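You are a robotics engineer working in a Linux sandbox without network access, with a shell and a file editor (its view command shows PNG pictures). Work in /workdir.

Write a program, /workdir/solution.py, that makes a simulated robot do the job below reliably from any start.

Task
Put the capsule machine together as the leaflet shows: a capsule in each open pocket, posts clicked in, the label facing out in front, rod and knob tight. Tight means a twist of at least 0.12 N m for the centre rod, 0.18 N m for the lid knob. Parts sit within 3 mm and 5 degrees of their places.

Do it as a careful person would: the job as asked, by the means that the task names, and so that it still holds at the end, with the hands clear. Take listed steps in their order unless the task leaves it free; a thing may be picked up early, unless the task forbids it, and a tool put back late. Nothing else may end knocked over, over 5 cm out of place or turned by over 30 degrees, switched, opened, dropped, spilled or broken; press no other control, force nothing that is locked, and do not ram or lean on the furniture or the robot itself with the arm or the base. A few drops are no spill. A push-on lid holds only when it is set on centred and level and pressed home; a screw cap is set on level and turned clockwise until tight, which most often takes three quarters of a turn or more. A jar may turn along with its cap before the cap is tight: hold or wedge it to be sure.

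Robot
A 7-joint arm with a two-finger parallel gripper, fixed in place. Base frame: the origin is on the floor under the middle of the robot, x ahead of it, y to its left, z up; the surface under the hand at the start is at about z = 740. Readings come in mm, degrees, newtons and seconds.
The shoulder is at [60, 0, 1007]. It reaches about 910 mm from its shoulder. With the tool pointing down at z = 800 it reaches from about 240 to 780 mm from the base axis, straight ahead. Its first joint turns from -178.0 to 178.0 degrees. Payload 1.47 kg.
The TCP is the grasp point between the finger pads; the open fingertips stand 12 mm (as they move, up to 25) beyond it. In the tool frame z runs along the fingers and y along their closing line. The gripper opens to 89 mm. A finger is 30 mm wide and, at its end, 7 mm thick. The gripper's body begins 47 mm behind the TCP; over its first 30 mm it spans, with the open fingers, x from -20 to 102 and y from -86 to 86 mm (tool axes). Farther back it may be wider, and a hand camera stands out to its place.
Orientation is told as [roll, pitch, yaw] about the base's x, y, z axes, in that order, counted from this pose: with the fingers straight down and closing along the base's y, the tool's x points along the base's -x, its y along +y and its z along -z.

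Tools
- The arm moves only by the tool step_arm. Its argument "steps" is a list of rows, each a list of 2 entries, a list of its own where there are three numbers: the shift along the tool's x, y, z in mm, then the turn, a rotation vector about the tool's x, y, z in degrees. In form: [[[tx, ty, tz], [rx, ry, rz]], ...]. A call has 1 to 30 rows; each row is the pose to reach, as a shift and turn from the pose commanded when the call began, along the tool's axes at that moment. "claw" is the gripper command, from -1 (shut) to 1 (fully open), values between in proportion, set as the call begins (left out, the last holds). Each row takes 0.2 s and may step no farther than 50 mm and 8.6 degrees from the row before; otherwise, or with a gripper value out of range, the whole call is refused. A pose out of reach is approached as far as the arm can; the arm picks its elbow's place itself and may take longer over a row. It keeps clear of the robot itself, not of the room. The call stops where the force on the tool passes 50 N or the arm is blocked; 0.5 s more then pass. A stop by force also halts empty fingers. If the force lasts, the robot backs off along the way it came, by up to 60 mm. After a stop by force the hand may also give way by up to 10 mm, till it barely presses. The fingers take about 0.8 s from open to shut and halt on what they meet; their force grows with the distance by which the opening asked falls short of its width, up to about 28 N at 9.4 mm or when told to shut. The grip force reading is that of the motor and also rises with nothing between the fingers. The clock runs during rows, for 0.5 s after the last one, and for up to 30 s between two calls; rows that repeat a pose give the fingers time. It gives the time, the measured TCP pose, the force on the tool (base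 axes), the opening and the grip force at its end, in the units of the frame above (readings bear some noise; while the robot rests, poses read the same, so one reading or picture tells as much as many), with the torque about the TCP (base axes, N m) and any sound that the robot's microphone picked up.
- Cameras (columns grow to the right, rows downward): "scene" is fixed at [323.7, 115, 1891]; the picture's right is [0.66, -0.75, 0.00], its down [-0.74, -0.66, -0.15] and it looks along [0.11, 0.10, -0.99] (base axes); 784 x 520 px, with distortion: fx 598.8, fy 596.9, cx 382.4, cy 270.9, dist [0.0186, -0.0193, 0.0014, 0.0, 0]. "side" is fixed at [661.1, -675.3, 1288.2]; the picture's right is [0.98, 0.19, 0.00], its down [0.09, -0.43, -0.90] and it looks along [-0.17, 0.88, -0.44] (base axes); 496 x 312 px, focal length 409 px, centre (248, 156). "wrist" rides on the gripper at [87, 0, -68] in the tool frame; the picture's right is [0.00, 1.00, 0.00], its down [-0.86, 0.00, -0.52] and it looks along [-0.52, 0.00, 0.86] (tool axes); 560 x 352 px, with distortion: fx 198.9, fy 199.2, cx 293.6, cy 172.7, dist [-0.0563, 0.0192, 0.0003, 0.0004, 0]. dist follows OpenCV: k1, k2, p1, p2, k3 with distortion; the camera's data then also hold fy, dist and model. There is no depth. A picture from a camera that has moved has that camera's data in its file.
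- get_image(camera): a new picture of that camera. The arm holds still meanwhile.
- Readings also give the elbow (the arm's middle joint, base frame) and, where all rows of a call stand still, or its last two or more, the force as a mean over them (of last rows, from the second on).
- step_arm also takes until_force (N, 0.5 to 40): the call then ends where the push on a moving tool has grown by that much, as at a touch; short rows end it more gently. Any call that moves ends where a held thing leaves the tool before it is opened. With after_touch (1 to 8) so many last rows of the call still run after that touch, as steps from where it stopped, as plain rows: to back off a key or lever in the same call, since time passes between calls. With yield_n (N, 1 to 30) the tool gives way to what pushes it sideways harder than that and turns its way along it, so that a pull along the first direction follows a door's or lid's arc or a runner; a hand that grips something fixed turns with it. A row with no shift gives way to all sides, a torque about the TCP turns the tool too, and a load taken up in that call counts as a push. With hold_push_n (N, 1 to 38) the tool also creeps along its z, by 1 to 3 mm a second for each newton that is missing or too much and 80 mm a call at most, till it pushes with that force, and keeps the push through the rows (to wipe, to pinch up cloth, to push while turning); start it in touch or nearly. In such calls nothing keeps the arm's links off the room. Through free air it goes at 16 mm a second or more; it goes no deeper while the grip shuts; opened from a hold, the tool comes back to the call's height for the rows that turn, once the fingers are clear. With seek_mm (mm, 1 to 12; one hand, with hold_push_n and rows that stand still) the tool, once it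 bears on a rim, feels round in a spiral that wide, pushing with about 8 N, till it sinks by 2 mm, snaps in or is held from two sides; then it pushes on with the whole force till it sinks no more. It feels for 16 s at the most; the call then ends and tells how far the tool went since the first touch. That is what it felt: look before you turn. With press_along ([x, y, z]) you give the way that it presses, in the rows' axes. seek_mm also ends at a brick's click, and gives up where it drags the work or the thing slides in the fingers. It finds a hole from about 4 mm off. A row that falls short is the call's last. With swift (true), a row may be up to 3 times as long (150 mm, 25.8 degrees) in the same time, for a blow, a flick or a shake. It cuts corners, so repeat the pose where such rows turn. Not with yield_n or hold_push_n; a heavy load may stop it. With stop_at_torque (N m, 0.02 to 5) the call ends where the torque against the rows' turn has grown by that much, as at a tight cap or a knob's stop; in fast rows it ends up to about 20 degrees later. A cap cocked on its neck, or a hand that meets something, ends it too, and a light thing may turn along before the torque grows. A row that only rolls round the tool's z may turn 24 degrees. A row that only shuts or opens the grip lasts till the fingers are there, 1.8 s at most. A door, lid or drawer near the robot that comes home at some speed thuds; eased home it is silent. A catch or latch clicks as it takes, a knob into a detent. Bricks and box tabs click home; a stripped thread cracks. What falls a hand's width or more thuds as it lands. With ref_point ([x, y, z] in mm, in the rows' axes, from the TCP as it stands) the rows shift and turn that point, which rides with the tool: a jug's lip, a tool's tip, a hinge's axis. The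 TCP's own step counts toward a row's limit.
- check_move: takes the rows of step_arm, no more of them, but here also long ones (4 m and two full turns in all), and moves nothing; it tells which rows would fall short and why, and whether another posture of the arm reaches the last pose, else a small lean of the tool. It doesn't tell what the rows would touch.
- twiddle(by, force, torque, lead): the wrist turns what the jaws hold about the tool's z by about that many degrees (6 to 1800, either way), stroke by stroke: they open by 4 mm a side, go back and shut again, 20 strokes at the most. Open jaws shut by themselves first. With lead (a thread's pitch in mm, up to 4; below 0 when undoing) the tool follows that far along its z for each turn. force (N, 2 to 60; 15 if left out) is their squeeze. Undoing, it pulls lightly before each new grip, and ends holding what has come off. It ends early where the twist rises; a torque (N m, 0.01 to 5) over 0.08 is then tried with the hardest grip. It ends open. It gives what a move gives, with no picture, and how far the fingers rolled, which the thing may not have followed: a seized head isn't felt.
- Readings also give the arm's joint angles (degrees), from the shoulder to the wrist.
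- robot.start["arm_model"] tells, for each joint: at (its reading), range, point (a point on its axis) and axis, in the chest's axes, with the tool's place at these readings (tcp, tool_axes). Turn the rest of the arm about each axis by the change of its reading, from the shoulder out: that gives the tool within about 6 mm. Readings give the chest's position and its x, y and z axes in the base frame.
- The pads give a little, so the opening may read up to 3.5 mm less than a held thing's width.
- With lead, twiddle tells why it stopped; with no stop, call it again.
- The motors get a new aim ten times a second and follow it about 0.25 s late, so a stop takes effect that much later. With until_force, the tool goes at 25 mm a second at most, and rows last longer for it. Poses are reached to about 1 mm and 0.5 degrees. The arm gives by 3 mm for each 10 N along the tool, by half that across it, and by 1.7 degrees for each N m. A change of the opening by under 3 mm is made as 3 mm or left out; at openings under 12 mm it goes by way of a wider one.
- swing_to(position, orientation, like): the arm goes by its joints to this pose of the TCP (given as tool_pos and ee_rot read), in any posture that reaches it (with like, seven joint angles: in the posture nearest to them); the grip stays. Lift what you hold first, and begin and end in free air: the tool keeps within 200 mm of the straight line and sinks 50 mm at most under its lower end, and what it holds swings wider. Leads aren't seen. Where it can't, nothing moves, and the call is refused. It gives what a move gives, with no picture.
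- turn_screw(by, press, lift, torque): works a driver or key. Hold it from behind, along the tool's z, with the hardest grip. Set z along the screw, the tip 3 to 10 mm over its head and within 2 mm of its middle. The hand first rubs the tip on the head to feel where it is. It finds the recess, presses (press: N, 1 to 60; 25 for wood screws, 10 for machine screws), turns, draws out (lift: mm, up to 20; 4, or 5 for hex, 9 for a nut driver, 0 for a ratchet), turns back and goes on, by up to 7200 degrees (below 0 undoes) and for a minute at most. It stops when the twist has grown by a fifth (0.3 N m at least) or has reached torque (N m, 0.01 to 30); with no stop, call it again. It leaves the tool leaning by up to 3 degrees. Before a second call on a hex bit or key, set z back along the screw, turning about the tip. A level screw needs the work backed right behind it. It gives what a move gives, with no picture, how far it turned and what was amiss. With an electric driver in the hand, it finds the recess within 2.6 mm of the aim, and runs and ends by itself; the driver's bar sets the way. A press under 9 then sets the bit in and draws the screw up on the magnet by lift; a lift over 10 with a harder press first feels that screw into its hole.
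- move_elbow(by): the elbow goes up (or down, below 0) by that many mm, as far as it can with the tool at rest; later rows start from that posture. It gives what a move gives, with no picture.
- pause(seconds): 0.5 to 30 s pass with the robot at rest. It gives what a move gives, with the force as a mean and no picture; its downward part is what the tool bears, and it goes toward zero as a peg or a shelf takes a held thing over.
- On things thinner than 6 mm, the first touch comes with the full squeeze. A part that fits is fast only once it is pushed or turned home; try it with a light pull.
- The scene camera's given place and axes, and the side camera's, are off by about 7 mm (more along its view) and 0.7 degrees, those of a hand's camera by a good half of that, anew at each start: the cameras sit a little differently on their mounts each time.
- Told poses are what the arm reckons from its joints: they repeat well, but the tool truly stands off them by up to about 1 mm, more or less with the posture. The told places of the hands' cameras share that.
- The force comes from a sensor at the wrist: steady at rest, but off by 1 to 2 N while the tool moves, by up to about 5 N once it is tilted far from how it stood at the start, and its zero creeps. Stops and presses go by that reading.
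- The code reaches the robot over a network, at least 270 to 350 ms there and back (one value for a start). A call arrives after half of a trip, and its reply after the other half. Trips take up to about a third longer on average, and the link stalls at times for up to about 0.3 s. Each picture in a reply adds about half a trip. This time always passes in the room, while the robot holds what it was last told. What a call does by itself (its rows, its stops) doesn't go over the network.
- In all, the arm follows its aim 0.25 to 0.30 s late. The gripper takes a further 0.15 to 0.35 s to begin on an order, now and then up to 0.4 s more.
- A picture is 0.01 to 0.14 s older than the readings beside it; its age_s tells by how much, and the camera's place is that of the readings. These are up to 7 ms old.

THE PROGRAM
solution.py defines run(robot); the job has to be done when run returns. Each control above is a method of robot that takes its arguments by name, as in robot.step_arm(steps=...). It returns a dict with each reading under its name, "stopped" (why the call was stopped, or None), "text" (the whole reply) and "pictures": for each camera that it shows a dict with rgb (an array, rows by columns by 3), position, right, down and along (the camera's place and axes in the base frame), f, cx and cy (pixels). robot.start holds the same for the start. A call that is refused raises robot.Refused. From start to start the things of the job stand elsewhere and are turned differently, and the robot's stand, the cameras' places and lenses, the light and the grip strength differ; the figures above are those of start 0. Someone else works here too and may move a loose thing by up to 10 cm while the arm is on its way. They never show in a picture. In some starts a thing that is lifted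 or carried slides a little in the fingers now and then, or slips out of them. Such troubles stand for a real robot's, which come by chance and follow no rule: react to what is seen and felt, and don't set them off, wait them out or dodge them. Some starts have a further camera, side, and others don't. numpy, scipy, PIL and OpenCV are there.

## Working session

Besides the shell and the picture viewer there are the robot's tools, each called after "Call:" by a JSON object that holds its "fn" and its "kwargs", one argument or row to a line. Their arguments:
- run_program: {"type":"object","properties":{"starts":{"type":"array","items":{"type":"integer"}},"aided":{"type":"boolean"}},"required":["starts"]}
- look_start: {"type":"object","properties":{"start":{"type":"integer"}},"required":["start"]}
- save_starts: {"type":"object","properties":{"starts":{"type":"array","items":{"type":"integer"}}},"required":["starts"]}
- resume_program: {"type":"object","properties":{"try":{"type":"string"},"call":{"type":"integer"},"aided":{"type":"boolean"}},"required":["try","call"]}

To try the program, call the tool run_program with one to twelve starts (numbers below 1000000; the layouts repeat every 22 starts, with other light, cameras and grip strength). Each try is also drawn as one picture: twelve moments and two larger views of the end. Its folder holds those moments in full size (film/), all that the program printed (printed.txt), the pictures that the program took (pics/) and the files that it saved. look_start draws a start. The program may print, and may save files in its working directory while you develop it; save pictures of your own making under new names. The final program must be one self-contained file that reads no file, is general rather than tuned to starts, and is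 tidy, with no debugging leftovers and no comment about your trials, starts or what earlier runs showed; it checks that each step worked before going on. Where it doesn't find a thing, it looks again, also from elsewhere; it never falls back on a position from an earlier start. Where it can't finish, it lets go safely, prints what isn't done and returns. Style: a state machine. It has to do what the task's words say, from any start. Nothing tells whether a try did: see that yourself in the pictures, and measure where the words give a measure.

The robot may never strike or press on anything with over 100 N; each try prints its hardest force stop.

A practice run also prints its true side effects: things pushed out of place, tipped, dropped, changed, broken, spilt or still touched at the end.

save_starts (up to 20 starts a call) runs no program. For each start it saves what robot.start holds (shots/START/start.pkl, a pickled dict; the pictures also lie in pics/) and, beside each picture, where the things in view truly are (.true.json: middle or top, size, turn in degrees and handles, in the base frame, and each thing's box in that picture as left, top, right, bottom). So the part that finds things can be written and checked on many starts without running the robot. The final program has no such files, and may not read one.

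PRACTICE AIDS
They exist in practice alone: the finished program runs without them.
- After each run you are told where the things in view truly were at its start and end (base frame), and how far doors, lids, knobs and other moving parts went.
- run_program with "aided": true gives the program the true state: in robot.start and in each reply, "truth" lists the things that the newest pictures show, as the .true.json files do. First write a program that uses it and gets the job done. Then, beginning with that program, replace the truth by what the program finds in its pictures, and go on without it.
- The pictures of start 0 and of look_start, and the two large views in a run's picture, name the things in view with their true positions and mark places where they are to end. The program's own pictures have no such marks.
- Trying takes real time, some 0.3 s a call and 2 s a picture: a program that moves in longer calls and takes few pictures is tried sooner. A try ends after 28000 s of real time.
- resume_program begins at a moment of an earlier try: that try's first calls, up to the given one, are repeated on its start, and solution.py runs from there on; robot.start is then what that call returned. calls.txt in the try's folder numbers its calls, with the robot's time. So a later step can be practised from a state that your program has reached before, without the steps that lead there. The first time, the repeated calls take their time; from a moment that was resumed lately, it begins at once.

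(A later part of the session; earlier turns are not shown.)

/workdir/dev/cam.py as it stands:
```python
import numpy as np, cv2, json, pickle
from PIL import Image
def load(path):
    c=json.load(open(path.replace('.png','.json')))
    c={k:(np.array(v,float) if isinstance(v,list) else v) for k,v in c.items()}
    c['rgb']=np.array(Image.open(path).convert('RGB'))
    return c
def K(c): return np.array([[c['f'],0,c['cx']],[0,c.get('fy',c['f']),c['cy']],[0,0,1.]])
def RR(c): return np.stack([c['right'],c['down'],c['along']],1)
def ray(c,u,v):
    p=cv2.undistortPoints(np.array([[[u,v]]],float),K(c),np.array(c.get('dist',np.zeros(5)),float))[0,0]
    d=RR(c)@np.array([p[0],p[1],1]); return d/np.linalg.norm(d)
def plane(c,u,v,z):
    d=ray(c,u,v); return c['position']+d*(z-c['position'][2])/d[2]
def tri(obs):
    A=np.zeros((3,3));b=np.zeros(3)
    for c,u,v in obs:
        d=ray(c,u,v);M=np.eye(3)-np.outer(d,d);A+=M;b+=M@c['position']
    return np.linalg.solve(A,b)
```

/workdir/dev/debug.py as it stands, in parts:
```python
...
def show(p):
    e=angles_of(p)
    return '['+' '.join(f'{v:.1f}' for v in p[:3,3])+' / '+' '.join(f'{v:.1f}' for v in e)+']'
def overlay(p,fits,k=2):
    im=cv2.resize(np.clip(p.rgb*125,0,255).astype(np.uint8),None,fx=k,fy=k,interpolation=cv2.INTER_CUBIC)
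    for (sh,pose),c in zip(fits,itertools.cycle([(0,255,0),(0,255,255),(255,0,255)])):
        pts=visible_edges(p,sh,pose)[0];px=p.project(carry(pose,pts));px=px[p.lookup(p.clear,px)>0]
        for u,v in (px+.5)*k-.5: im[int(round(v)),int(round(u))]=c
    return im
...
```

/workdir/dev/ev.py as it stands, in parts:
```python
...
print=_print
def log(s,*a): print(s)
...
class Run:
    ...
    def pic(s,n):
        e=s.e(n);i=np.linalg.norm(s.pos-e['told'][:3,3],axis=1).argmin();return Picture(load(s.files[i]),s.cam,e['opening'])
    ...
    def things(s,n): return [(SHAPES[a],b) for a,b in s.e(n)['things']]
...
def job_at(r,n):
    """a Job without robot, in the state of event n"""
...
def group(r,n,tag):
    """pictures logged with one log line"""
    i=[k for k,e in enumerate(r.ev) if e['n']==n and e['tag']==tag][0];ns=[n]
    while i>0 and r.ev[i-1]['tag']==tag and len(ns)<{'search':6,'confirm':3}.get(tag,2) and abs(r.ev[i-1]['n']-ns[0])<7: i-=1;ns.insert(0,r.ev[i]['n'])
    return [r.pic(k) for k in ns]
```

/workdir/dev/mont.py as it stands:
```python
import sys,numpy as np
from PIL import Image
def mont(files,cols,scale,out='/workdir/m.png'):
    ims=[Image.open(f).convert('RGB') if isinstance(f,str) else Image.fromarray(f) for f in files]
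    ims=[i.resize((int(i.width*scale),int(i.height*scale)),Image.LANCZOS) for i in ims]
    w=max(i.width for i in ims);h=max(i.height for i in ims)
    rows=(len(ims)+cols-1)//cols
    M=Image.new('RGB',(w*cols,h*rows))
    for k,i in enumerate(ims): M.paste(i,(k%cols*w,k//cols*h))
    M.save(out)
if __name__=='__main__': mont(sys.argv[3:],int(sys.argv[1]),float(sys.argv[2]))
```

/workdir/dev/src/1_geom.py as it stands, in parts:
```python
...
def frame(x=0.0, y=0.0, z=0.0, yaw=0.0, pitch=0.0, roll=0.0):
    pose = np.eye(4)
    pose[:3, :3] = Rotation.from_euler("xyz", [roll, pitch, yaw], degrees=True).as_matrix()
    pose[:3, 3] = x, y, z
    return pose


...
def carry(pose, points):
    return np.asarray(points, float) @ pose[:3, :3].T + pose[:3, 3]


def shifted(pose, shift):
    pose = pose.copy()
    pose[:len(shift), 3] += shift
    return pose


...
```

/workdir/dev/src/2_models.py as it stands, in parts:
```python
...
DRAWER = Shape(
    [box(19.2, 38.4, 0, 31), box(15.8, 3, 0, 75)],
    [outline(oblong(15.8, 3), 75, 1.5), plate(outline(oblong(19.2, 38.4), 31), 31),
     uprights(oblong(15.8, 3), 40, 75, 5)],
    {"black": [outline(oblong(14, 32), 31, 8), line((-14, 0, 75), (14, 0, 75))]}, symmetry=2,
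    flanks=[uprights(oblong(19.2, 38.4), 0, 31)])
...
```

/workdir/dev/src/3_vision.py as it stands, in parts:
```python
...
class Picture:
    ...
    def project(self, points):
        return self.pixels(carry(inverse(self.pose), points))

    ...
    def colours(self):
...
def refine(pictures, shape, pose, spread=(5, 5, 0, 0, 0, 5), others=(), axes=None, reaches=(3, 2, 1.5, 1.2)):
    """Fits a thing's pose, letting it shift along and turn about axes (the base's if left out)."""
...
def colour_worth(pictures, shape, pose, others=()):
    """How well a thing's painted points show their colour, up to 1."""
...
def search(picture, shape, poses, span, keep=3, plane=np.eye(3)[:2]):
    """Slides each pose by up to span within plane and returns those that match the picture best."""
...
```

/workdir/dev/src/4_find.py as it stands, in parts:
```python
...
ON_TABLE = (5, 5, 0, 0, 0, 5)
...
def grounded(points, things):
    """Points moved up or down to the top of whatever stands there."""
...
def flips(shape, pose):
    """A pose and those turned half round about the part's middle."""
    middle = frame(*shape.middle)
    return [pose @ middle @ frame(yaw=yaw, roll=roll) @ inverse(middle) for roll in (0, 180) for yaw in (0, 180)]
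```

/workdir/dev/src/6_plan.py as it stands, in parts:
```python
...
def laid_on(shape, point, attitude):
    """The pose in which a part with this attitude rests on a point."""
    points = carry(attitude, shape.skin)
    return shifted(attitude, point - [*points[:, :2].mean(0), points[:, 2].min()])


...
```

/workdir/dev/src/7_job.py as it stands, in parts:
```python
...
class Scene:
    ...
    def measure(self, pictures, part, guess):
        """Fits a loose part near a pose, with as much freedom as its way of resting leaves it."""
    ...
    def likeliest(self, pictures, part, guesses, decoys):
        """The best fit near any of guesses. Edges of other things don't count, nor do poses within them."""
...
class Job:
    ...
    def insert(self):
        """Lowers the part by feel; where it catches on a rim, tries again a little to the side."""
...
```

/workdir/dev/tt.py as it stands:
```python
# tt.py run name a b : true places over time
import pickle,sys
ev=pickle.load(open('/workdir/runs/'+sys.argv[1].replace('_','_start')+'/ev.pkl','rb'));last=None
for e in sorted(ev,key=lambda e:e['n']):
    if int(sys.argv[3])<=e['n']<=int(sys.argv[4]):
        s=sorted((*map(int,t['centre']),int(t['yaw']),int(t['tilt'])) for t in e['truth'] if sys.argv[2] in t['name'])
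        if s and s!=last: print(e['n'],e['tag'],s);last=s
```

```bash
cd /workdir; bash dev/sec.sh 033_start132 "coin drawer" 150 | grep -E "search|confirm|DROP|close|plan" | head -24; python3 dev/tt.py 033_132 drawer 0 100; python3 dev/tt.py 033_132 body 0 100; ls runs/033_start132 | grep -E "^o0[0-5]" | tr '\n' ' '; cat dev/src/4_find.py
```

```text
14@27 plan grip [0 0 76.7 / 0 0 0] pinch [ . 13.] 
16@40 close q .79 change [.1 -.2 0 / 0 0 -.2] at [417.7 113.3 740 / 0 0 -134]
23@55 DROP up 155 side 95
40@84 search .30 .43 .45 [554.4 66.3 778.4 / 90 0 -125.7]
46@118 confirm .44 [489.7 108 781.9 / 88.3 1.9 56.9]
58@143 search .16 .50 .49 [479.4 84.5 757.8 / 10.3 -83.5 151.5]
64@179 confirm .35 [479.3 89.1 759.2 / 155.2 -90 0]
76@203 search .26 .54 .45 [526.9 76.6 805.7 / 148.4 -4.4 -143.6]
82@239 confirm .41 [530.6 87.2 804.2 / 148.4 -5.7 -137.2]
94@265 search .22 .36 .35 [548.6 101.9 759.2 / 125 90 0]
100@301 confirm .46 [537.4 101.9 759.2 / 48.5 -90 0]
112@326 search .12 .41 .52 [531.5 49.5 789.5 / -111.2 1.6 30]
118@364 confirm .41 [539.9 54.1 778.4 / -90 0 33.3]
130@388 search .21 .38 .39 [506.6 129.6 778.4 / 90 0 -7.3]
136@426 confirm .35 [514.8 130 778.4 / -90 0 174.9]
148@452 search .23 .35 .30 [540.4 77.5 777 / 62.1 -1.8 -133.2]
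154@491 confirm .32 [496.7 117 815.4 / -119.3 -1.1 -137.3]
166@515 search .41 .40 .45 [513.2 118.5 740 / 0 0 18.2]
172@553 confirm .39 [515.8 110.2 812.4 / -178.3 0 -167.5]
184@577 search .21 .46 .34 [303 149.6 759.2 / 44.5 -90 0]
191@619 confirm .13 [240.9 90.8 759.2 / -49.1 90 0]
203@643 search .24 .28 .42 [540.4 53.2 789.8 / 94.3 -4.3 -144.3]
209@680 confirm .37 [549.9 60.6 788.4 / 93.3 -4.8 -132.9]
16 close [(418, 113, 777, -134, 0)]
30 search [(508, 70, 761, -130, 90)]
16 close [(489, 265, 790, -46, 0)]
o016_close.jpg o030_search.jpg o032_search.jpg o034_search.jpg o036_placed.jpg o036_search.jpg o038_placed.jpg o038_search.jpg o040_placed.jpg o040_search.jpg o042_confirm.jpg o044_confirm.jpg o046_confirm.jpg o048_search.jpg o050_search.jpg o052_search.jpg o054_placed.jpg o054_search.jpg o056_placed.jpg o056_search.jpg o058_placed.jpg o058_search.jpg # ---------------------------------------------------------------- finding things on the table

ON_TABLE = (5, 5, 0, 0, 0, 5)
ANY_WAY = (5, 5, 5, 8, 8, 8)
# The height and the least and greatest area of the patch of colour that gives a thing away.
PATCHES = {BODY: (80, 12000, 60000), RACK: (22, 12000, 70000), LID: (12, 9000, 40000),
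           WHEEL: (10, 2500, 14000), DECK: (5, 5000, 19000), BRUSH: (19, 1000, 6000),
           STAND: (8, 500, 10000), DRAWER: (30, 1400, 8000), CAPSULE: (24, 80, 1100),
           MECHANISM: (52, 350, 4500), KNOB: (22, 120, 1300)}


def resting_poses(shape, point):
    """The ways in which a thing may lie at a point, and how far a fit may stray from them."""
    if shape is not BRUSH:
        return all_turns(shape, point), ON_TABLE
    leans = [frame(z=z, pitch=pitch) @ frame(z=-19) for z, pitch in ((15, -26), (22, 0), (19, 28))]
    return [pose @ lean for pose in all_turns(shape, point) for lean in leans], ANY_WAY


def table_outline(pictures):
    corners = []
    for picture in pictures:
        mask = cv2.morphologyEx(picture.colours["green"] & picture.clear, cv2.MORPH_OPEN, np.ones((7, 7)))
        for contour in cv2.findContours(mask, cv2.RETR_EXTERNAL, cv2.CHAIN_APPROX_SIMPLE)[0]:
            if cv2.contourArea(contour) > 0.02 * mask.size:
                corners.extend(picture.on_level(contour, TABLE)[:, :2])
    return cv2.convexHull(np.array(corners, np.float32)) if corners else None


def table_sides(table):
    """The two corners of each side, in the order that has the table on the left; the ends come first."""
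    corners = cv2.boxPoints(cv2.minAreaRect(table))
    return sorted(zip(corners, np.roll(corners, -1, 0)), key=lambda side: np.linalg.norm(side[1] - side[0]))


def inside(table, point):
    """How far a point lies within the table's edge."""
    return cv2.pointPolygonTest(table, (float(point[0]), float(point[1])), True)


def sightings(pictures, shape, table, others):
    """Poses and qualities of all that looks like a shape and is none of others, the best first."""
    height, smallest, largest = PATCHES[shape]
    seeds, found = [], []
    for picture in pictures:
        for seed in picture.blobs(next(iter(shape.paints)), TABLE + height, smallest, largest):
            ray = seed + np.arange(-12, 300, 4)[:, None] * unit(picture.pose[:3, 3] - seed)
            if inside(table, seed) > -15 and distance_to(ray, others).min() > 1:
                seeds.append((unit(seed - picture.pose[:3, 3])[2], seed))
    tried = []
    for _, seed in sorted(seeds, key=lambda entry: entry[0])[:12]:
        views = by_view(pictures, seed)
        if not views or any(np.linalg.norm((seed - point)[:2]) < near for point, near in tried):
            continue
        poses, spread = resting_poses(shape, seed)
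        span = 40 if shape is STAND else np.clip(0.25 * shape.radius, 8, 30)
        pose, quality = locate(views, shape, poses, span, spread, others, keep=8 if shape is BRUSH else 3)
        tried.append((seed, max(span / 2, 0.6 * shape.radius * (quality > 0.6))))
        found.append((pose, quality))
    distinct = []
    for pose, quality in sorted(found, key=lambda entry: -entry[1]):
        if all(gap(pose, other)[0] > 20 for other, _ in distinct):
            distinct.append((pose, quality))
    return distinct


def facing_front(pictures, body):
    """Of the body's four look-alike turns, the one with the notch in the front wall."""
    def mismatch(pose):
        notch = Shape(BODY.solids, [outline(oblong(24, 9.5, -30, -70.5), 100, 2)])
        along = abs(notch.edges[:, 3]) > 0.5
        supports = []
        for chosen in (along, ~along):
            part = Shape(BODY.solids, [notch.edges[chosen]])
            supports.append(refine(pictures, part, pose, (0.1, 0.1, 0, 0, 0, 0), reaches=(1.2,))[1])
        return supports[0] - supports[1]
    return min((body @ frame(yaw=turn) for turn in (0, 90, 180, 270)), key=mismatch)


def find_leaflet(pictures, table, shoulder):
    """The pose of the standing leaflet, from the long straight foot of its white sheet."""
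    best = None, 0.4
    for picture in pictures:
        mask = cv2.morphologyEx(picture.colours["pale"] & picture.clear, cv2.MORPH_CLOSE, np.ones((7, 7)))
        for contour in cv2.findContours(mask, cv2.RETR_LIST, cv2.CHAIN_APPROX_SIMPLE)[0]:
            corners = picture.on_level(cv2.approxPolyDP(contour, 3, True), TABLE + 5)
            for a, b in zip(corners, np.roll(corners, 1, 0)):
                if not 140 < np.linalg.norm(b - a) < 450 or min(inside(table, a), inside(table, b)) < 20:
                    continue
                if np.cross(b - a, a - shoulder)[2] < 0:
                    a, b = b, a
                along = unit(b - a)
                yaw = np.degrees(np.arctan2(along[1], along[0]))
                poses = [frame(*middle[:2], TABLE, yaw) for middle in (a + 210 * along, b - 210 * along)]
                views = [picture, *(p for p in pictures if p is not picture)]
                best = max(best, locate(views, LEAFLET, poses, 12), key=lambda entry: entry[1])
    return best[0]


def label_share(pictures, pane):
    """How much of the label's yellow shows on a pane's -y side, whichever way the pane leans."""
    shares = [0.0]
    for picture, lean in itertools.product(pictures, (-PANE_LEAN, PANE_LEAN)):
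        points = carry(pane @ frame(roll=lean), LABEL)
        if unit(picture.pose[:3, 3] - points.mean(0)) @ pane[:3, 1] < -0.25:
            yellow = picture.colours["yellow"] & picture.clear
            shares.append(picture.lookup(yellow, picture.project(points)).mean())
    return max(shares)


def label_match(pictures, pane):
    """How well the label shows where a pose has it: bright from the front and dull from behind."""
    total, points = 0.0, carry(pane, LABEL)
    for picture in pictures:
        front = -unit(picture.pose[:3, 3] - points.mean(0)) @ pane[:3, 1]
        bright, dull = (picture.lookup(picture.colours[colour] & picture.clear, picture.project(points)).mean()
                        for colour in ("yellow", "straw"))
        total += abs(front) * (bright + dull) + front * (3 * bright - dull)
    return total


def mark_match(pictures, shape, pose):
    """How clearly a part's dark mark shows where a pose has it; below zero where it is missing."""
    total, (*rows, normal, slant) = 0.0, MARKS[shape]
    for picture in pictures:
        if unit(carry(inverse(pose), picture.pose[:3, 3])) @ normal > np.cos(np.radians(slant)):
            mark, beside = (picture.lookup(picture.rgb.sum(2), picture.project(carry(pose, row[:, :3]))).mean()
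                            for row in rows)
            total += 0.88 - mark / (beside + 0.01)
    return total


def fit_knob(pictures, pose, others):
    """Slides the knob into its best fit. It is a mirror, so its outline hardly shows once it lies; the
    quality is the share of the sheen nearby that is explained if all that faces one way looks the same."""
    points, normals, facets = KNOB_SURFACE
    areas = [np.maximum(normals @ unit(carry(inverse(pose), eye)), 0)
             * in_sight(carry(pose, points), eye, [(KNOB, pose), *others]) for eye in (p.pose[:3, 3] for p in pictures)]
    for step in (8, 5, 3, 2, 1, 0.5):
        shifts, explained = step * np.array(list(itertools.product((0, -1, 1), (0, -1, 1), [0]))), 0
        for picture, area in zip(pictures, areas):
            seen = picture.lookup(picture.sheen, picture.project(carry(pose, points) + shifts[:, None]), ...)
            explained += ((seen * area @ facets) ** 2 / (area @ facets + 1)).sum((0, 2))
        pose = shifted(pose, shifts[explained.argmax()])
    middle = carry(pose, KNOB.middle)
    disc = np.array([cell for cell in itertools.product(range(-22, 23), repeat=2) if np.hypot(*cell) < 22])
    nearby = [p.lookup(p.sheen, p.project(middle + disc @ null_space([middle - p.pose[:3, 3]]).T), ...)
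              for p in pictures]
    return pose, explained.max() / (np.square(nearby).sum() + 30)


# ---------------------------------------------------------------- finding a part that has fallen

def table_grid(table, pitch, margin):
    low, high = table.min((0, 1)), table.max((0, 1))
    points = itertools.product(np.arange(low[0], high[0], pitch), np.arange(low[1], high[1], pitch), [TABLE])
    return np.array([point for point in points if inside(table, point) > margin])


def grounded(points, things):
    """Points moved up or down to the top of whatever stands there."""
    levels = TABLE + np.arange(208, -1, -2.0)
    columns = np.repeat(np.array(points, float)[:, None], len(levels), 1)
    columns[..., 2] = levels
    solid = distance_to(columns, [thing for thing in things if thing[0] not in (PANE, POST, ROD)], 1) <= 0
    solid[:, -1] = True
    return columns[np.arange(len(columns)), solid.argmax(1)]


def unexplained(picture, things, table):
    """A picture in which the leaflet and the edges of the table and of the things count as hidden."""
    mask = picture.clear.copy()
    rim = carry(inverse(picture.pose), outline(list(table[:, 0]), TABLE, 1)[:, :3])
    for pixel in picture.pixels(rim[rim[:, 2] > 50]):
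        cv2.circle(mask, np.round(pixel).astype(int).tolist(), 3, 0, -1)
    for shape, pose in things:
        if shape is LEAFLET:
            hull = cv2.convexHull(picture.project(carry(pose, shape.skin)).astype(np.int32))
            cv2.polylines(cv2.fillConvexPoly(mask, hull, 0), [hull], True, 0, 8)
        points, directions = visible_edges(picture, shape, pose, every=True)
        ends = picture.project(carry(pose, points[:, None] + [[-2.5], [2.5]] * directions[:, None]))
        cv2.polylines(mask, list(np.round(ends).astype(np.int32)), False, 0, 2)
    rest = copy.copy(picture)
    rest.clear = mask
    return rest


def own_support(rests, shape, pose, quality, others):
    """What is left of a fit's quality in pictures from which the edges of other things are gone."""
    quality = min(quality, 0.05 + refine(rests, shape, pose, (0.1, 0.1, 0, 0, 0, 0), others, reaches=(1.2,))[1])
    own = np.concatenate([p.lookup(p.clear, p.project(carry(pose, visible_edges(p, shape, pose, others)[0])))
                          for p in rests])
    return quality * min(1.0, own.sum() / (0.3 * len(own) + 10))


def match_scores(pictures, maps, shape, poses):
    """How well each of many poses matches the pictures' edge maps and colours."""
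    edges, total = thinned(shape.all_edges, 60).astype(np.float32), 0.0
    for picture, image in zip(pictures, maps):
        to_camera = (inverse(picture.pose) @ poses).astype(np.float32)
        turns, shifts = to_camera[:, :3, :3].transpose(0, 2, 1), to_camera[:, None, :3, 3]
        points = edges[:, :3] @ turns + shifts
        normals = unit(np.cross(edges[:, 3:6] @ turns, points))
        layer = np.round(np.arctan2(normals[..., 1], normals[..., 0]) / np.pi * DIRECTIONS).astype(int)
        total += picture.lookup(image, picture.pixels(points + edges[:, 6:7] * normals), layer % DIRECTIONS).mean(1)
        for colour, painted in shape.paints.items():
            pixels = picture.pixels(thinned(painted, 10).astype(np.float32) @ turns + shifts)
            total += 0.3 / len(shape.paints) * picture.lookup(picture.colours[colour], pixels).mean(1)
    return total


def strewn(shape, seeds, random):
    """For each seed a pose that rests at its level, on a face or leaning on an edge."""
    count = len(seeds)
    angles = np.c_[random.uniform(0, 360, count), random.uniform(-45, 45, count) * random.integers(0, 2, count)]
    faces = Rotation.create_group("O").as_matrix()[random.integers(0, 24, count)]
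    turns = Rotation.from_euler("ZX", angles, degrees=True).as_matrix() @ faces
    poses = np.tile(np.eye(4), (count, 1, 1))
    poses[:, :3, :3] = turns
    poses[:, :3, 3] = seeds - (turns @ random.choice(shape.all_edges, count)[:, :3, None])[..., 0]
    poses[:, 2, 3] = seeds[:, 2] - (turns[:, 2] @ shape.skin.T).min(1)
    return poses


def jostled(shape, poses, size, random):
    """Poses moved at random so that their edges shift by about size; half of them stay level."""
    values = random.normal(0, size, (len(poses), 6)) * random.uniform(0.2, 1.2, (len(poses), 1))
    values[::2, 2:5] = 0
    moved = poses.copy()
    moved[:, :3, :3] = Rotation.from_rotvec(1.5 * values[:, 3:] / shape.radius).as_matrix() @ poses[:, :3, :3]
    moved[:, :3, 3] += values[:, :3] + (poses - moved)[:, :3, :3] @ shape.middle
    return moved


def hunt(pictures, shape, seeds, table, others, random):
    """Likely poses, the best first, of a part that may lie at any of seeds and in any way."""
    fresh = [np.where(unexplained(p, others, table).clear, p.edge_maps, np.float32(0.12)) for p in pictures]

    @lru_cache(maxsize=1)
    def maps(size):
        kernel = np.ones((2 * size - 1, 2 * size - 1))
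        return [np.array([cv2.GaussianBlur(cv2.dilate(cv2.blur(layer, (2, 2)), kernel), (0, 0), 0.6 * size)
                          for layer in layers]) for layers in fresh]

    seeds = grounded(seeds, others)
    odds = np.ones(len(seeds))
    for picture, layers in zip(pictures, fresh):
        signs = sum((picture.colours[colour] for colour in shape.paints), layers.max(0))
        odds *= 0.05 + picture.lookup(cv2.GaussianBlur(signs, (0, 0), 4), picture.project(seeds + 8 * UP))
    poses, scores = [], []
    for _ in range(20):
        poses.append(strewn(shape, random.choice(seeds, 4000, p=odds / odds.sum()), random))
        scores.append(match_scores(pictures, maps(3), shape, poses[-1]))
    poses, scores = np.concatenate(poses), np.concatenate(scores)
    for size, keep in ((3, 400), (3, 250), (2, 150), (2, 100), (2, 60), (1, 40), (1, 30), (1, 20), (1, 16)):
        poses = poses[np.argsort(-scores)[:8 * keep]]
        sunk = distance_to(np.array([carry(pose, thinned(shape.skin, 40)) for pose in poses]), others, 1).min(1)
        poses = poses[np.argsort(sunk < -3 * size, kind="stable")]
        cells = np.round(np.c_[(poses[:, :3, :3] @ shape.middle + poses[:, :3, 3]) / 20, 1.5 * poses[:, :3, 2]])
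        poses = poses[np.sort(np.unique(cells, axis=0, return_index=True)[1])[:keep]]
        for _ in range(2):
            brood = jostled(shape, np.repeat(poses, 24, 0), 1.6 * size, random)
            brood[::24] = poses
            scores = match_scores(pictures, maps(size), shape, brood).reshape(-1, 24)
            poses, scores = brood[24 * np.arange(len(poses)) + scores.argmax(1)], scores.max(1)
    return list(poses[np.argsort(-scores)])


def flips(shape, pose):
    """A pose and those turned half round about the part's middle."""
    middle = frame(*shape.middle)
    return [pose @ middle @ frame(yaw=yaw, roll=roll) @ inverse(middle) for roll in (0, 180) for yaw in (0, 180)]
```

```bash
cd /workdir; grep -n "^DRAWER =" -A8 dev/src/2_models.py; python3 - <<'EOF'
import sys;sys.path.insert(0,'/workdir/dev')
from ev import *
r=Run('033_start132');j=job_at(r,40);sc=j.scene
ps=[r.pic(n) for n in (36,38,40,30)]
for roll in (90,-90):
  for yaw in (-130,50):
    pose=laid_on(DRAWER,np.array([508,70,740.]),frame(yaw=yaw,roll=roll))
    pose=shifted(pose,np.array([508,70,0])-carry(pose,DRAWER.middle)*[1,1,0])
    a,q=sc.measure(ps[:3],j.part,pose);print(roll,yaw,show(a),q,sc.likeliest(ps[:3],j.part,[pose],[])[1])
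    if q>globals().get('bq',0): bq,bp=q,a
cv2.imwrite('m.png',np.vstack([np.hstack([overlay(p,[(DRAWER,bp)])[100:560,260:900] for p in ps[i:i+2]]) for i in (0,2)])[...,::-1])
EOF
```

```text
158:DRAWER = Shape(
159-    [box(19.2, 38.4, 0, 31), box(15.8, 3, 0, 75)],
160-    [outline(oblong(15.8, 3), 75, 1.5), plate(outline(oblong(19.2, 38.4), 31), 31),
161-     uprights(oblong(15.8, 3), 40, 75, 5)],
162-    {"black": [outline(oblong(14, 32), 31, 8), line((-14, 0, 75), (14, 0, 75))]}, symmetry=2,
163-    flanks=[uprights(oblong(19.2, 38.4), 0, 31)])
164-MECHANISM = Shape(
165-    [box(23.5, 12.4, 8, 58), box(30, 2.05, 0, 58, y=-10.35), box(28, 1.95, 0, 47.5, y=14.35),
166-     box(19.7, 5.7, 25, 30, y=-22.3), box(11, 2.1, 15, 38, y=-14.5)],
90 -130 [548.4 58.1 778.4 / 90.0 0.0 -133.5] 0.3822072072072072 0.3822072072072072
90 50 [485.0 96.9 778.4 / 90.0 0.0 63.4] 0.32553625053625057 0.1917023230369459
-90 -130 [486.8 104.2 778.4 / -90.0 0.0 -119.0] 0.3667163917163917 0.18576871226774513
-90 50 [548.4 58.1 778.4 / -90.0 0.0 46.5] 0.3822072072072072 0.3822072072072072
```

View /workdir/m.png

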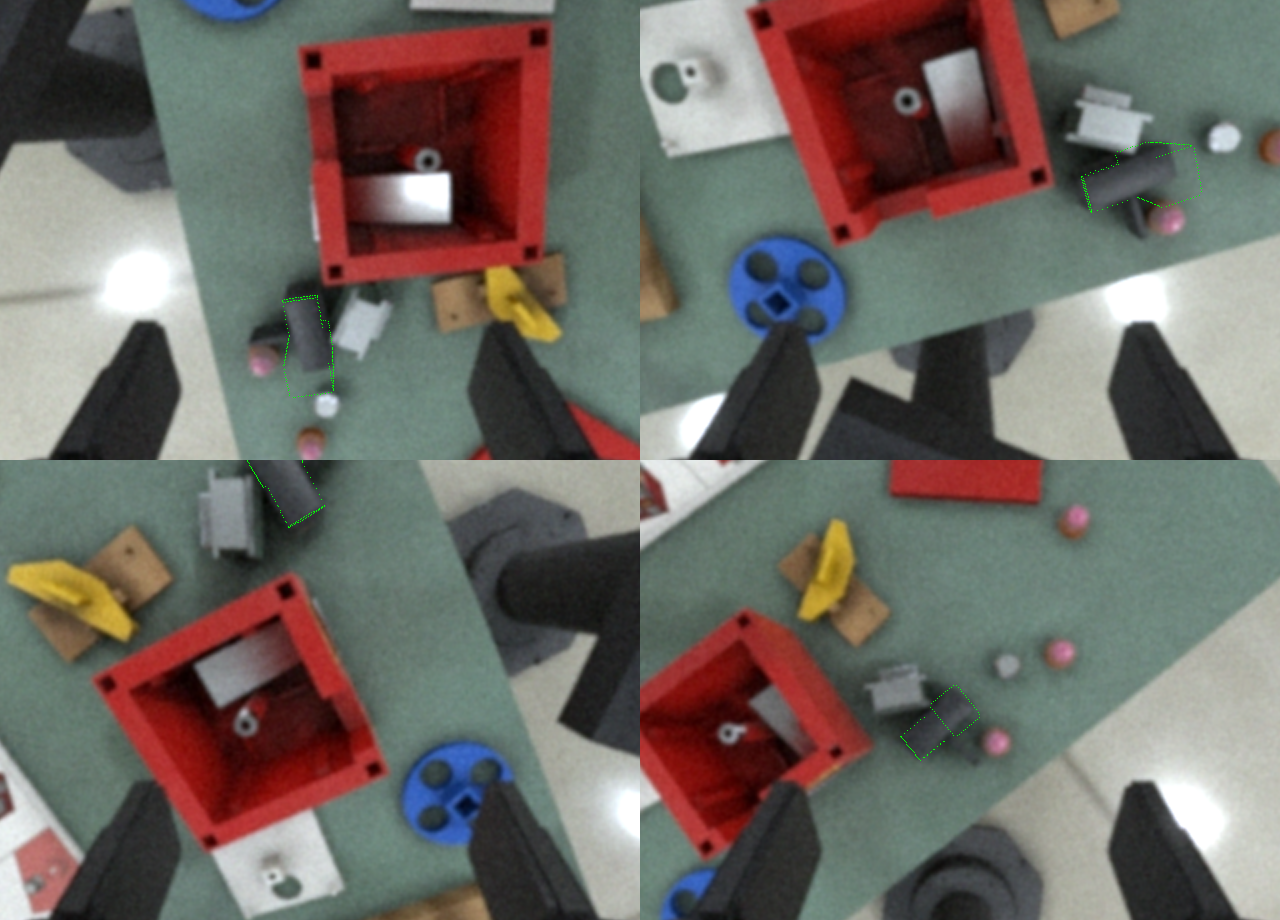

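```bash
cd /workdir; sed -n 1,138p dev/src/2_models.py; python3 - <<'EOF'
import sys;sys.path.insert(0,'/workdir/dev')
from ev import *
r=Run('033_start132');j=job_at(r,40);sc=j.scene
ps=[r.pic(n) for n in (36,38,40,30)]
for roll in (90,-90):
  for yaw in (-130,):
    pose=laid_on(DRAWER,np.array([508,70,740.]),frame(yaw=yaw,pitch=roll))
    pose=shifted(pose,np.array([508,70,0])-carry(pose,DRAWER.middle)*[1,1,0])
    a,q=sc.measure(ps[:3],j.part,pose);print(roll,yaw,show(a),q,sc.likeliest(ps[:3],j.part,[pose],[])[1], sc.likeliest(group(r,46,'confirm'),j.part,[pose],[])[1])
    if q>globals().get('bq',0): bq,bp=q,a
def crop(p):
    u,v=(p.project(carry(bp,DRAWER.middle)[None])[0]*4).astype(int);im=cv2.copyMakeBorder(overlay(p,[(DRAWER,bp)],4),200,200,200,200,0);return im[v:v+400,u:u+400]
cv2.imwrite('m.png',np.hstack([crop(p) for p in ps[:2]+group(r,46,'confirm')[:2]])[...,::-1])
EOF
```

```text
# ---------------------------------------------------------------- shapes
# An edge sample is a point, a direction, a radius and a side. Where the radius is not zero, the
# sample stands for the outline of a round thing, which lies that far beside the point. Where the
# side is not zero, it counts only from where its upright face is hidden (1) or shows (-1).

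def line(a, b, radius=0.0, pitch=2.5):
    a, b = np.array(a, float), np.array(b, float)
    count = max(2, int(np.linalg.norm(b - a) / pitch))
    points = a + np.linspace(0, 1, count + 2)[1:-1, None] * (b - a)
    return np.c_[points, np.tile([*unit(b - a), radius, 0], (count, 1))]


def outline(corners, z, pitch=2.5):
    sides = zip(corners, [*corners[1:], corners[0]])
    return np.vstack([line([*a, z], [*b, z], pitch=pitch) for a, b in sides])


def uprights(corners, z0, z1, pitch=2.5):
    return np.vstack([line([*c, z0], [*c, z1], pitch=pitch) for c in corners])


def oblong(half_x, half_y, x=0.0, y=0.0):
    return [(x - half_x, y - half_y), (x + half_x, y - half_y),
            (x + half_x, y + half_y), (x - half_x, y + half_y)]


def ring(radius, z, x=0.0, y=0.0):
    """A circle; a radius below zero makes it the edge of a hole."""
    a = np.linspace(0, 2 * np.pi, max(12, int(2.5 * abs(radius))), endpoint=False)
    return np.c_[x + radius * np.cos(a), y + radius * np.sin(a), z + 0 * a,
                 -np.sin(a), np.cos(a), np.zeros((len(a), 3))]


def shaft(radius, z0, z1, x=0.0, y=0.0):
    return np.vstack([line((x, y, z0), (x, y, z1), side * radius) for side in (-1, 1)])


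def ball(radius, z):
    return ring(0, z) + [0, 0, 0, 0, 0, 0, radius, 0]


def plate(edges, thickness):
    """The upper and lower edges of a plate, each only where it is the plate's silhouette."""
    return np.vstack([edges + [0, 0, 0, 0, 0, 0, 0, 1], edges + [0, 0, -thickness, 0, 0, 0, 0, -1]])


def turned(profile):
    """Points on a turned surface, their normals scaled by area, and which of them face the same way."""
    side = np.vstack([line((a[0], 0, a[1]), (b[0], 0, b[1]), pitch=1.3) for a, b in zip(profile, profile[1:])])
    turns = np.array([frame(yaw=yaw)[:3, :3] for yaw in range(0, 360, 8)])
    points, normals = np.vstack(side[:, :3] @ turns), np.vstack(np.cross([0, 1, 0], side[:, 3:6]) @ turns)
    facets = np.unique(np.round(4 * normals) + 0.0, axis=0, return_inverse=True)[1].ravel()
    return points, 0.2 * normals * np.hypot(*points[:, :2].T)[:, None], np.eye(facets.max() + 1)[facets]


def box(half_x, half_y, z0, z1, x=0.0, y=0.0):
    return [x, y, (z0 + z1) / 2, half_x, half_y, (z1 - z0) / 2, 0]


def drum(radius, z0, z1, x=0.0, y=0.0):
    return [x, y, (z0 + z1) / 2, radius, radius, (z1 - z0) / 2, 1]


class Shape:
    """What a thing looks like (edges, points of given colours) and the room that it takes."""

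    def __init__(self, solids, edges=(), paints=None, symmetry=1, flanks=(), opaque=None):
        self.solids = np.array(solids, float)
        self.opaque = self.solids[:opaque]    # the others are clear
        self.edges = np.vstack([np.zeros((0, 8)), *edges])
        self.all_edges = np.vstack([self.edges, *flanks])    # with those that matter once it has tipped over
        self.paints = {colour: np.vstack(points)[:, :3] for colour, points in (paints or {}).items()}
        self.symmetry = symmetry    # look-alike turns about z; 0 for a round thing
        low = (self.solids[:, :3] - self.solids[:, 3:6]).min(0)
        high = (self.solids[:, :3] + self.solids[:, 3:6]).max(0)
        self.middle, self.radius = (low + high) / 2, np.linalg.norm(high - low) / 2
        self.height = high[2]

    def distance(self, points):
        """Signed distance from points in the shape's own frame to its solids."""
        nearest = np.full(points.shape[:-1], np.inf)
        for x, y, z, half_x, half_y, half_z, is_round in self.solids:
            dx, dy = abs(points[..., 0] - x), abs(points[..., 1] - y)
            dz = abs(points[..., 2] - z) - half_z
            dx, dy = (np.hypot(dx, dy) - half_x, -half_y) if is_round else (dx - half_x, dy - half_y)
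            outside = np.sqrt(sum(np.maximum(d, 0) ** 2 for d in (dx, dy, dz)))
            within = np.minimum(np.maximum(np.maximum(dx, dy), dz), 0)
            nearest = np.minimum(nearest, outside + within)
        return nearest

    def hides(self, points, eye):
        """Which points the solids hide from an eye, all in the shape's own frame."""
        hidden, rays = np.zeros(len(points), bool), unit(eye - points) + 1e-9
        for solid in self.opaque:
            start, half = points - solid[:3], solid[3:6] - 0.25
            enter, leave = np.sort([(-half - start) / rays, (half - start) / rays], axis=0)
            if solid[6]:
                speed = (rays[:, :2] ** 2).sum(1)
                closest = -(start * rays)[:, :2].sum(1) / speed
                chord = np.sqrt(np.maximum(closest ** 2 + (half[0] ** 2 - (start[:, :2] ** 2).sum(1)) / speed, 0))
                enter[:, :2], leave[:, :2] = (closest - chord)[:, None], (closest + chord)[:, None]
            hidden |= np.maximum(enter.max(1), 1.5) < leave.min(1)
        return hidden

    def drawn_as(self, *edges):
        other = copy.copy(self)
        other.edges = other.all_edges = np.vstack(edges)
        return other

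    @cached_property
    def skin(self):
        """Points on the solids' surfaces, for clearance checks."""
        clouds = []
        for solid in self.solids:
            axes = [np.linspace(-1, 1, min(9, int(half / 4) + 2)) for half in solid[3:6]]
            cube = np.array(list(itertools.product(*axes)))
            cube = cube[abs(cube).max(1) == 1]
            if solid[6]:
                cube[:, :2] = unit(cube[:, :2]) * abs(cube[:, :2]).max(1, keepdims=True)
            clouds.append(solid[:3] + cube * solid[3:6])
        return np.vstack(clouds)


def merged(pieces):
    """One shape, as seen from above, out of several that are given with their offsets."""
    whole = Shape(np.vstack([shape.opaque + np.r_[offset, np.zeros(4)] for shape, offset in pieces]),
                  [shape.edges + np.r_[offset, np.zeros(5)] for shape, offset in pieces])
    for shape, offset in pieces:
        for colour, points in shape.paints.items():
            shown = (points + offset)[~whole.hides(points + offset, 2000 * UP)]
            if len(shown) > len(whole.paints.get(colour, ())):
                whole.paints[colour] = shown
    return whole


SOCKETS = oblong(71, 71)
POCKETS = [(36, 0), (0, 36), (-36, 0), (0, -36)]
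RIM = [(-54, -80), (-54, -61), (-61, -61), (-61, 61), (61, 61), (61, -61), (-6, -61),
90 -130 [531.1 115.0 766.4 / -89.0 84.6 155.3] 0.43873222463244155 0.3505764244205414 0.4493500579566153
-90 -130 [483.9 43.8 759.2 / -122.7 -90.0 0.0] 0.239024864024864 0.06997890295358648 0.324465271269395
```

View /workdir/m.png

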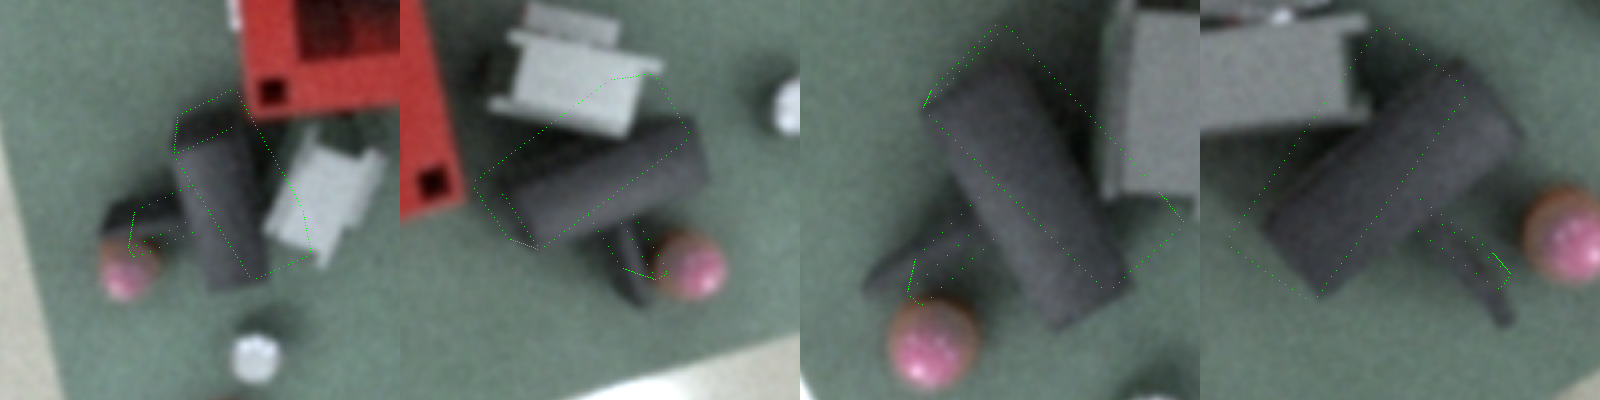

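```bash
cd /workdir; cp -r dev/src dev/src_v7; cat > dev/t18.py <<'EOF'
# replay way_round with flat guesses on first confirms
import sys;sys.path.insert(0,'/workdir/dev')
from ev import *
def flat_guesses(pictures,shape,point,others):
    ground=grounded([point],others)[0]
    sides=[frame(),frame(pitch=180),frame(pitch=90),frame(roll=90),frame(pitch=-90),frame(roll=-90)]
    poses=[laid_on(shape,ground,frame(yaw=yaw)@side) for side in sides[:4 if shape.symmetry==2 else 6] for yaw in range(0,360,10)]
    return [pose for p in pictures for pose in search(p,shape,poses,30,3)]
for d in sorted(glob.glob('/workdir/runs/03[1-3]_*')):
    r=Run(d.split('/')[-1]);k=0
    ns=[int(l.split('@')[0]) for l in open(d+'/log.txt') if ' confirm ' in l]
    for n in ns:
        es=[e for e in r.ev if e['n']==n and e['tag']=='confirm']
        if not es or sys.argv[1] not in es[0]['part']: continue
        k+=1
        if k>3: break
        e=es[0];j=job_at(r,n);sc=j.scene;ps=group(r,n,'confirm')
        s=[x for x in r.ev if x['n']<=n and x['tag']=='search' and x['fits']][-1]
        j.part.pose=s['fits'][0][1];t=time.time()
        old=sc.likeliest(ps,j.part,flips(j.part.shape,j.part.pose),[])
        new=sc.likeliest(ps,j.part,flat_guesses(ps,j.part.shape,carry(j.part.pose,j.part.shape.middle),sc.things(j.part)),[])
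        tr=[(x['centre'],x['yaw'],x['tilt']) for x in (e['truth'] or []) if sys.argv[1] in x['name']]
        print(d[-12:],n,'old %.2f'%old[1],show(old[0]),'new %.2f'%new[1],new[0] is not None and show(new[0]),tr,'%.0fs'%(time.time()-t),flush=True)
EOF
(timeout 550 python3 dev/t18.py drawer > /tmp/a.txt &) ; timeout 550 python3 dev/t18.py mech > /tmp/b.txt; cat /tmp/a.txt /tmp/b.txt | sed 's/\.0\b//g'
```

```text
032_start112 39 old 0.81 [443.6 101.9 740 / 0 0 21.7] new 0.82 [443.5 101.9 740 / 0 0 21.7] [([444, 101, 777], 22, 0)] 5s
032_start113 41 old 0.76 [596.3 130.7 740 / 0 0 56.3] new 0.77 [596.3 130.8 740 / 0 0 -123.8] [([596, 132, 777], -124, 0)] 6s
032_start116 45 old 0.65 [532.6 -293.8 839.5 / 0.4 -1.5 -48.4] new 0.66 [532.5 -293.8 839.5 / 0.4 -1.4 -48.3] [([532, -293, 878], 132, 0)] 6s
032_start124 51 old 0.81 [287.2 -181.2 740 / 0 0 177.6] new 0.81 [287.2 -181.3 740 / 0 0 177.5] [([287, -181, 777], 177, 0)] 6s
033_start130 42 old 0.81 [431.6 -333.1 740 / 0 0 1] new 0.81 [431.6 -333.1 740 / 0 0 -178.9] [([432, -333, 777], 1, 0)] 7s
033_start131 41 old 0.86 [341.5 -260.5 740 / 0 0 76.5] new 0.86 [341.5 -260.5 740 / 0 0 76.4] [([342, -259, 777], 77, 0)] 6s
033_start132 46 old 0.44 [489.7 108 781.9 / 88.3 1.9 56.9] new 0.46 [533.2 97.9 759.2 / 130.4 90 0] [([508, 70, 761], -130, 90)] 7s
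033_start132 64 old 0.35 [479.3 89.1 759.2 / 155.2 -90 0] new 0.44 [552.7 62.5 778.4 / 90 0 -129.8] [([508, 70, 761], -130, 90)] 10s
033_start132 82 old 0.41 [530.6 87.2 804.2 / 148.4 -5.7 -137.2] new 0.40 [489.2 106.3 778.4 / 90 0 56] [([508, 70, 761], -130, 90)] 9s
033_start133 46 old 0.82 [356.1 192.3 740 / 0 0 117.3] new 0.82 [356.1 192.2 740 / 0 0 117.3] [([357, 193, 777], -63, 0)] 6s
033_start137 40 old 0.83 [356.7 -321.7 740 / 0 0 76.8] new 0.85 [356.7 -321.8 740 / 0 0 -103.2] [([356, -321, 777], -103, 0)] 6s
033_start137 64 old 0.59 [447.3 -193.8 789.6 / 89.7 1 77.3] new 0.51 [446.8 -195.3 789.3 / 89.7 -1.8 78.7] [([483, -203, 790], -102, 90)] 6s
033_start137 76 old 0.48 [453.5 -217.7 790.1 / 89.9 0.1 168.2] new 0.36 [446.4 -195.7 789.3 / 90.4 1.1 78.1] [([483, -203, 790], -102, 90)] 7s
033_start139 41 old 0.78 [382.1 -305.5 740 / 0 0 59.1] new 0.78 [382.1 -305.5 740 / 0 0 -120.9] [([382, -306, 777], 59, 0)] 7s
033_start140 40 old 0.20 [535 274.7 818.6 / 66.3 6.7 -109.8] new 0.35 [483.1 291.5 828.4 / 90 0 70.1] [([501, 286, 832], -109, 62)] 7s
033_start140 52 old 0.40 [499.7 283 842.4 / -124.5 -4.5 -129.6] new 0.32 [560.9 223.2 829.1 / 88.8 -0.3 -135.1] [([501, 286, 832], -109, 62)] 7s
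033_start140 64 old 0.51 [513.2 274.7 862.3 / 160.7 7.4 -108] new 0.27 [518.5 287.8 828.4 / 90 0 40.9] [([501, 286, 832], -109, 62)] 8s
033_start141 40 old 0.88 [372.9 -209.2 740 / 0 0 62.6] new 0.89 [372.9 -209.2 740 / 0 0 62.6] [([373, -209, 777], -118, 0)] 6s
032_start114 64 old 0.83 [510.1 -368.9 756.3 / -90 -0 83.1] new 0.83 [510.1 -368.9 756.3 / -90 0 83.1] [([481, -365, 762], -97, 90)] 10s
032_start114 96 old 0.64 [440.1 -348.1 740 / 0 0 45.5] new 0.67 [440.1 -348 740 / 0 0 45.5] [([445, -352, 769], -135, 180)] 8s
032_start118 66 old 0.74 [598.1 109.5 758.6 / -88.7 0.6 -51] new 0.69 [637.9 103.8 762.1 / -88.6 -0.1 39] [([620, 127, 765], -51, 86)] 9s
032_start118 100 old 0.63 [527.7 123.4 798 / -180 0 -132.1] new 0.67 [527.2 123.5 740 / 0 0 47.7] [([531, 119, 769], -132, 180)] 9s
032_start118 117 old 0.62 [527.4 123.4 798 / -180 0 -131.3] new 0.62 [527.4 123.4 798 / -180 0 -131.4] [([531, 119, 769], -132, 180)] 7s
032_start119 67 old 0.78 [428.6 -338 756.3 / -90 0 2] new 0.78 [428.6 -338 756.3 / -90 0 2.1] [([428, -310, 762], -178, 90)] 11s
032_start119 105 old 0.08 [280.3 -4.7 798 / -180 0 90.1] new 0.25 [255.8 9 771.2 / -88.8 -84.6 -1.5] [([58, -500, 30], 54, 90)] 9s
032_start119 124 old 0.13 [275.9 69 740 / 0 0 -140.3] new 0.30 [270.2 100.4 756.3 / -90 0 89.7] [([58, -500, 30], 54, 90)] 8s
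032_start120 56 old 0.93 [308.3 -169.1 740 / 0 0 176.2] new 0.93 [308.3 -169.1 740 / 0 0 176.2] [([309, -163, 769], 176, 0)] 7s
032_start120 89 old 0.81 [301.5 -255.6 756.3 / -90 0 -4.1] new 0.82 [301.5 -255.6 756.3 / -90 0 -4.1] [([303, -227, 762], 176, 90)] 9s
032_start120 122 old 0.68 [465.4 352.1 740 / 0 0 88.9] new 0.68 [465.4 352.2 740 / 0 0 88.8] [([471, 352, 769], -92, 180)] 9s
032_start121 59 old 0.88 [486.1 201.7 740 / 0 0 32.9] new 0.89 [486.1 201.7 740 / 0 0 32.8] [([490, 197, 769], 33, 0)] 8s
033_start132 235 old 0.42 [469.2 262 839.6 / 79 14.4 22.3] new 0.22 [461.9 252.3 740 / 0 0 -164.6] [([475, 235, 850], 18, 101)] 9s
033_start132 247 old 0.73 [484.5 207.2 852.1 / -104 27.3 17.9] new 0.17 [447 192.3 757.2 / -91.8 0.5 -47.3] [([475, 235, 850], 18, 101)] 9s
033_start135 64 old 0.72 [466.1 149.2 756.3 / -90 0 48.1] new 0.72 [466.1 149.3 756.3 / -90 0 48.2] [([444, 169, 762], 48, 90)] 9s
033_start135 84 old 0.75 [470.7 138.7 756.3 / -90 -0 -132.8] new 0.75 [470.7 138.7 756.3 / -90 0 -132.8] [([491, 119, 762], 47, 90)] 9s
033_start135 116 old 0.65 [634 101.9 756.3 / -90 0 152.2] new 0.65 [634 101.9 756.3 / -90 0 152.2] [([620, 77, 762], -28, 90)] 10s
033_start136 65 old 0.75 [494.5 -275.6 763.5 / -90.2 12.5 -173.2] new 0.81 [494.4 -275.7 762.7 / -89.6 12 -173.1] [([497, -304, 768], -173, 90)] 9s
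033_start136 81 old 0.76 [501.1 -333.4 764.7 / -92.8 -10.4 7.1] new 0.75 [501.2 -333.4 765.1 / -93.2 -11.3 7.2] [([497, -304, 768], -173, 90)] 9s
033_start136 118 old 0.88 [366 -623.7 740 / 0 0 -90] new 0.88 [366 -623.7 740 / 0 0 -90] [([360, -623, 769], -90, 0)] 7s
033_start137 240 old 0.80 [348.4 -628.6 757.8 / -92.1 0 151.6] new 0.86 [320.9 -679.6 755.1 / -87.2 -0.3 -28.3] [([334, -654, 762], 151, 90)] 9s
033_start137 257 old 0.85 [320.9 -679.3 755.9 / -86.7 0.4 -28.6] new 0.85 [320.9 -679.4 756 / -86.4 0.1 -28.6] [([334, -654, 762], 151, 90)] 9s
033_start137 274 old 0.88 [320.9 -679.8 755.6 / -88.3 -0.5 -28.4] new 0.82 [348.7 -628.4 758.6 / -92.8 0.3 151.6] [([334, -654, 762], 151, 90)] 9s
033_start140 180 old 0.19 [412.5 433.2 744 / -0 0 45.7] new 0.30 [388.9 444.4 774 / 126.6 -90 0] [([594, 279, 784], -42, 90)] 9s
033_start140 198 old 0.24 [432.8 400.3 804.1 / -165.2 32.5 -73.9] new 0.30 [427.6 427.6 746.4 / 2.6 3.7 35.4] [([594, 279, 784], -42, 90)] 9s
033_start140 228 old 0.27 [435.6 428.3 744 / 0 0 36.4] new 0.30 [414 397.7 774 / -96.1 -90 0] [([594, 279, 784], -42, 90)] 9s
033_start141 87 old 0.37 [424.3 -191.7 740 / 0 0 -8.5] new 0.42 [418.1 -238.2 772.7 / 93.2 0.7 171.8] [([426, -201, 769], -98, 90)] 8s
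033_start141 99 old 0.32 [429.2 -147.3 779.8 / 80.1 -1.2 -5.2] new 0.43 [420 -239.1 768 / 90 0 171.5] [([426, -201, 769], -98, 90)] 8s
033_start141 111 old 0.44 [426.9 -213.7 802.1 / -161.5 6.3 -8.2] new 0.37 [419.6 -234.1 768 / 90 -0 171.3] [([426, -201, 769], -98, 90)] 10s
```

```bash
cd /workdir; python3 - <<'EOF'
import sys;sys.path.insert(0,'/workdir/dev')
from ev import *
r=Run('033_start132');j=job_at(r,40);sc=j.scene
ps=group(r,46,'confirm')
best=(None,0)
for dx in range(-12,13,6):
  for dy in range(-12,13,6):
    pose=frame(533+dx,98+dy,759.2,-130,90)
    a,q=refine(ps,DRAWER,pose,ON_TABLE,sc.things(j.part),reaches=(5,3,2,1.5,1.2))
    if q>best[1]: best=(a,q)
bp=best[0];print(show(bp),best[1],colour_worth(ps,DRAWER,bp,sc.things(j.part)),sc.likeliest(ps,j.part,[bp],[])[1],sc.measure(ps,j.part,bp)[1])
def crop(p,m=False):
    u,v=(p.project(carry(bp,DRAWER.middle)[None])[0]*4).astype(int);im=overlay(p,[(DRAWER,bp)],4)
    if m: im[...,0]=cv2.resize(p.colours['black']*200,None,fx=4,fy=4,interpolation=0)
    im=cv2.copyMakeBorder(im,200,200,200,200,0);return im[v:v+400,u:u+400]
cv2.imwrite('m.png',np.vstack([np.hstack([crop(p,m) for p in ps]) for m in (0,1)])[...,::-1])
EOF
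```

```text
[533.2 97.9 759.2 / 130.5 90.0 0.0] 0.6804123711340206 0.6550505050505051 0.4634252359662196 0.44842105263157894
```

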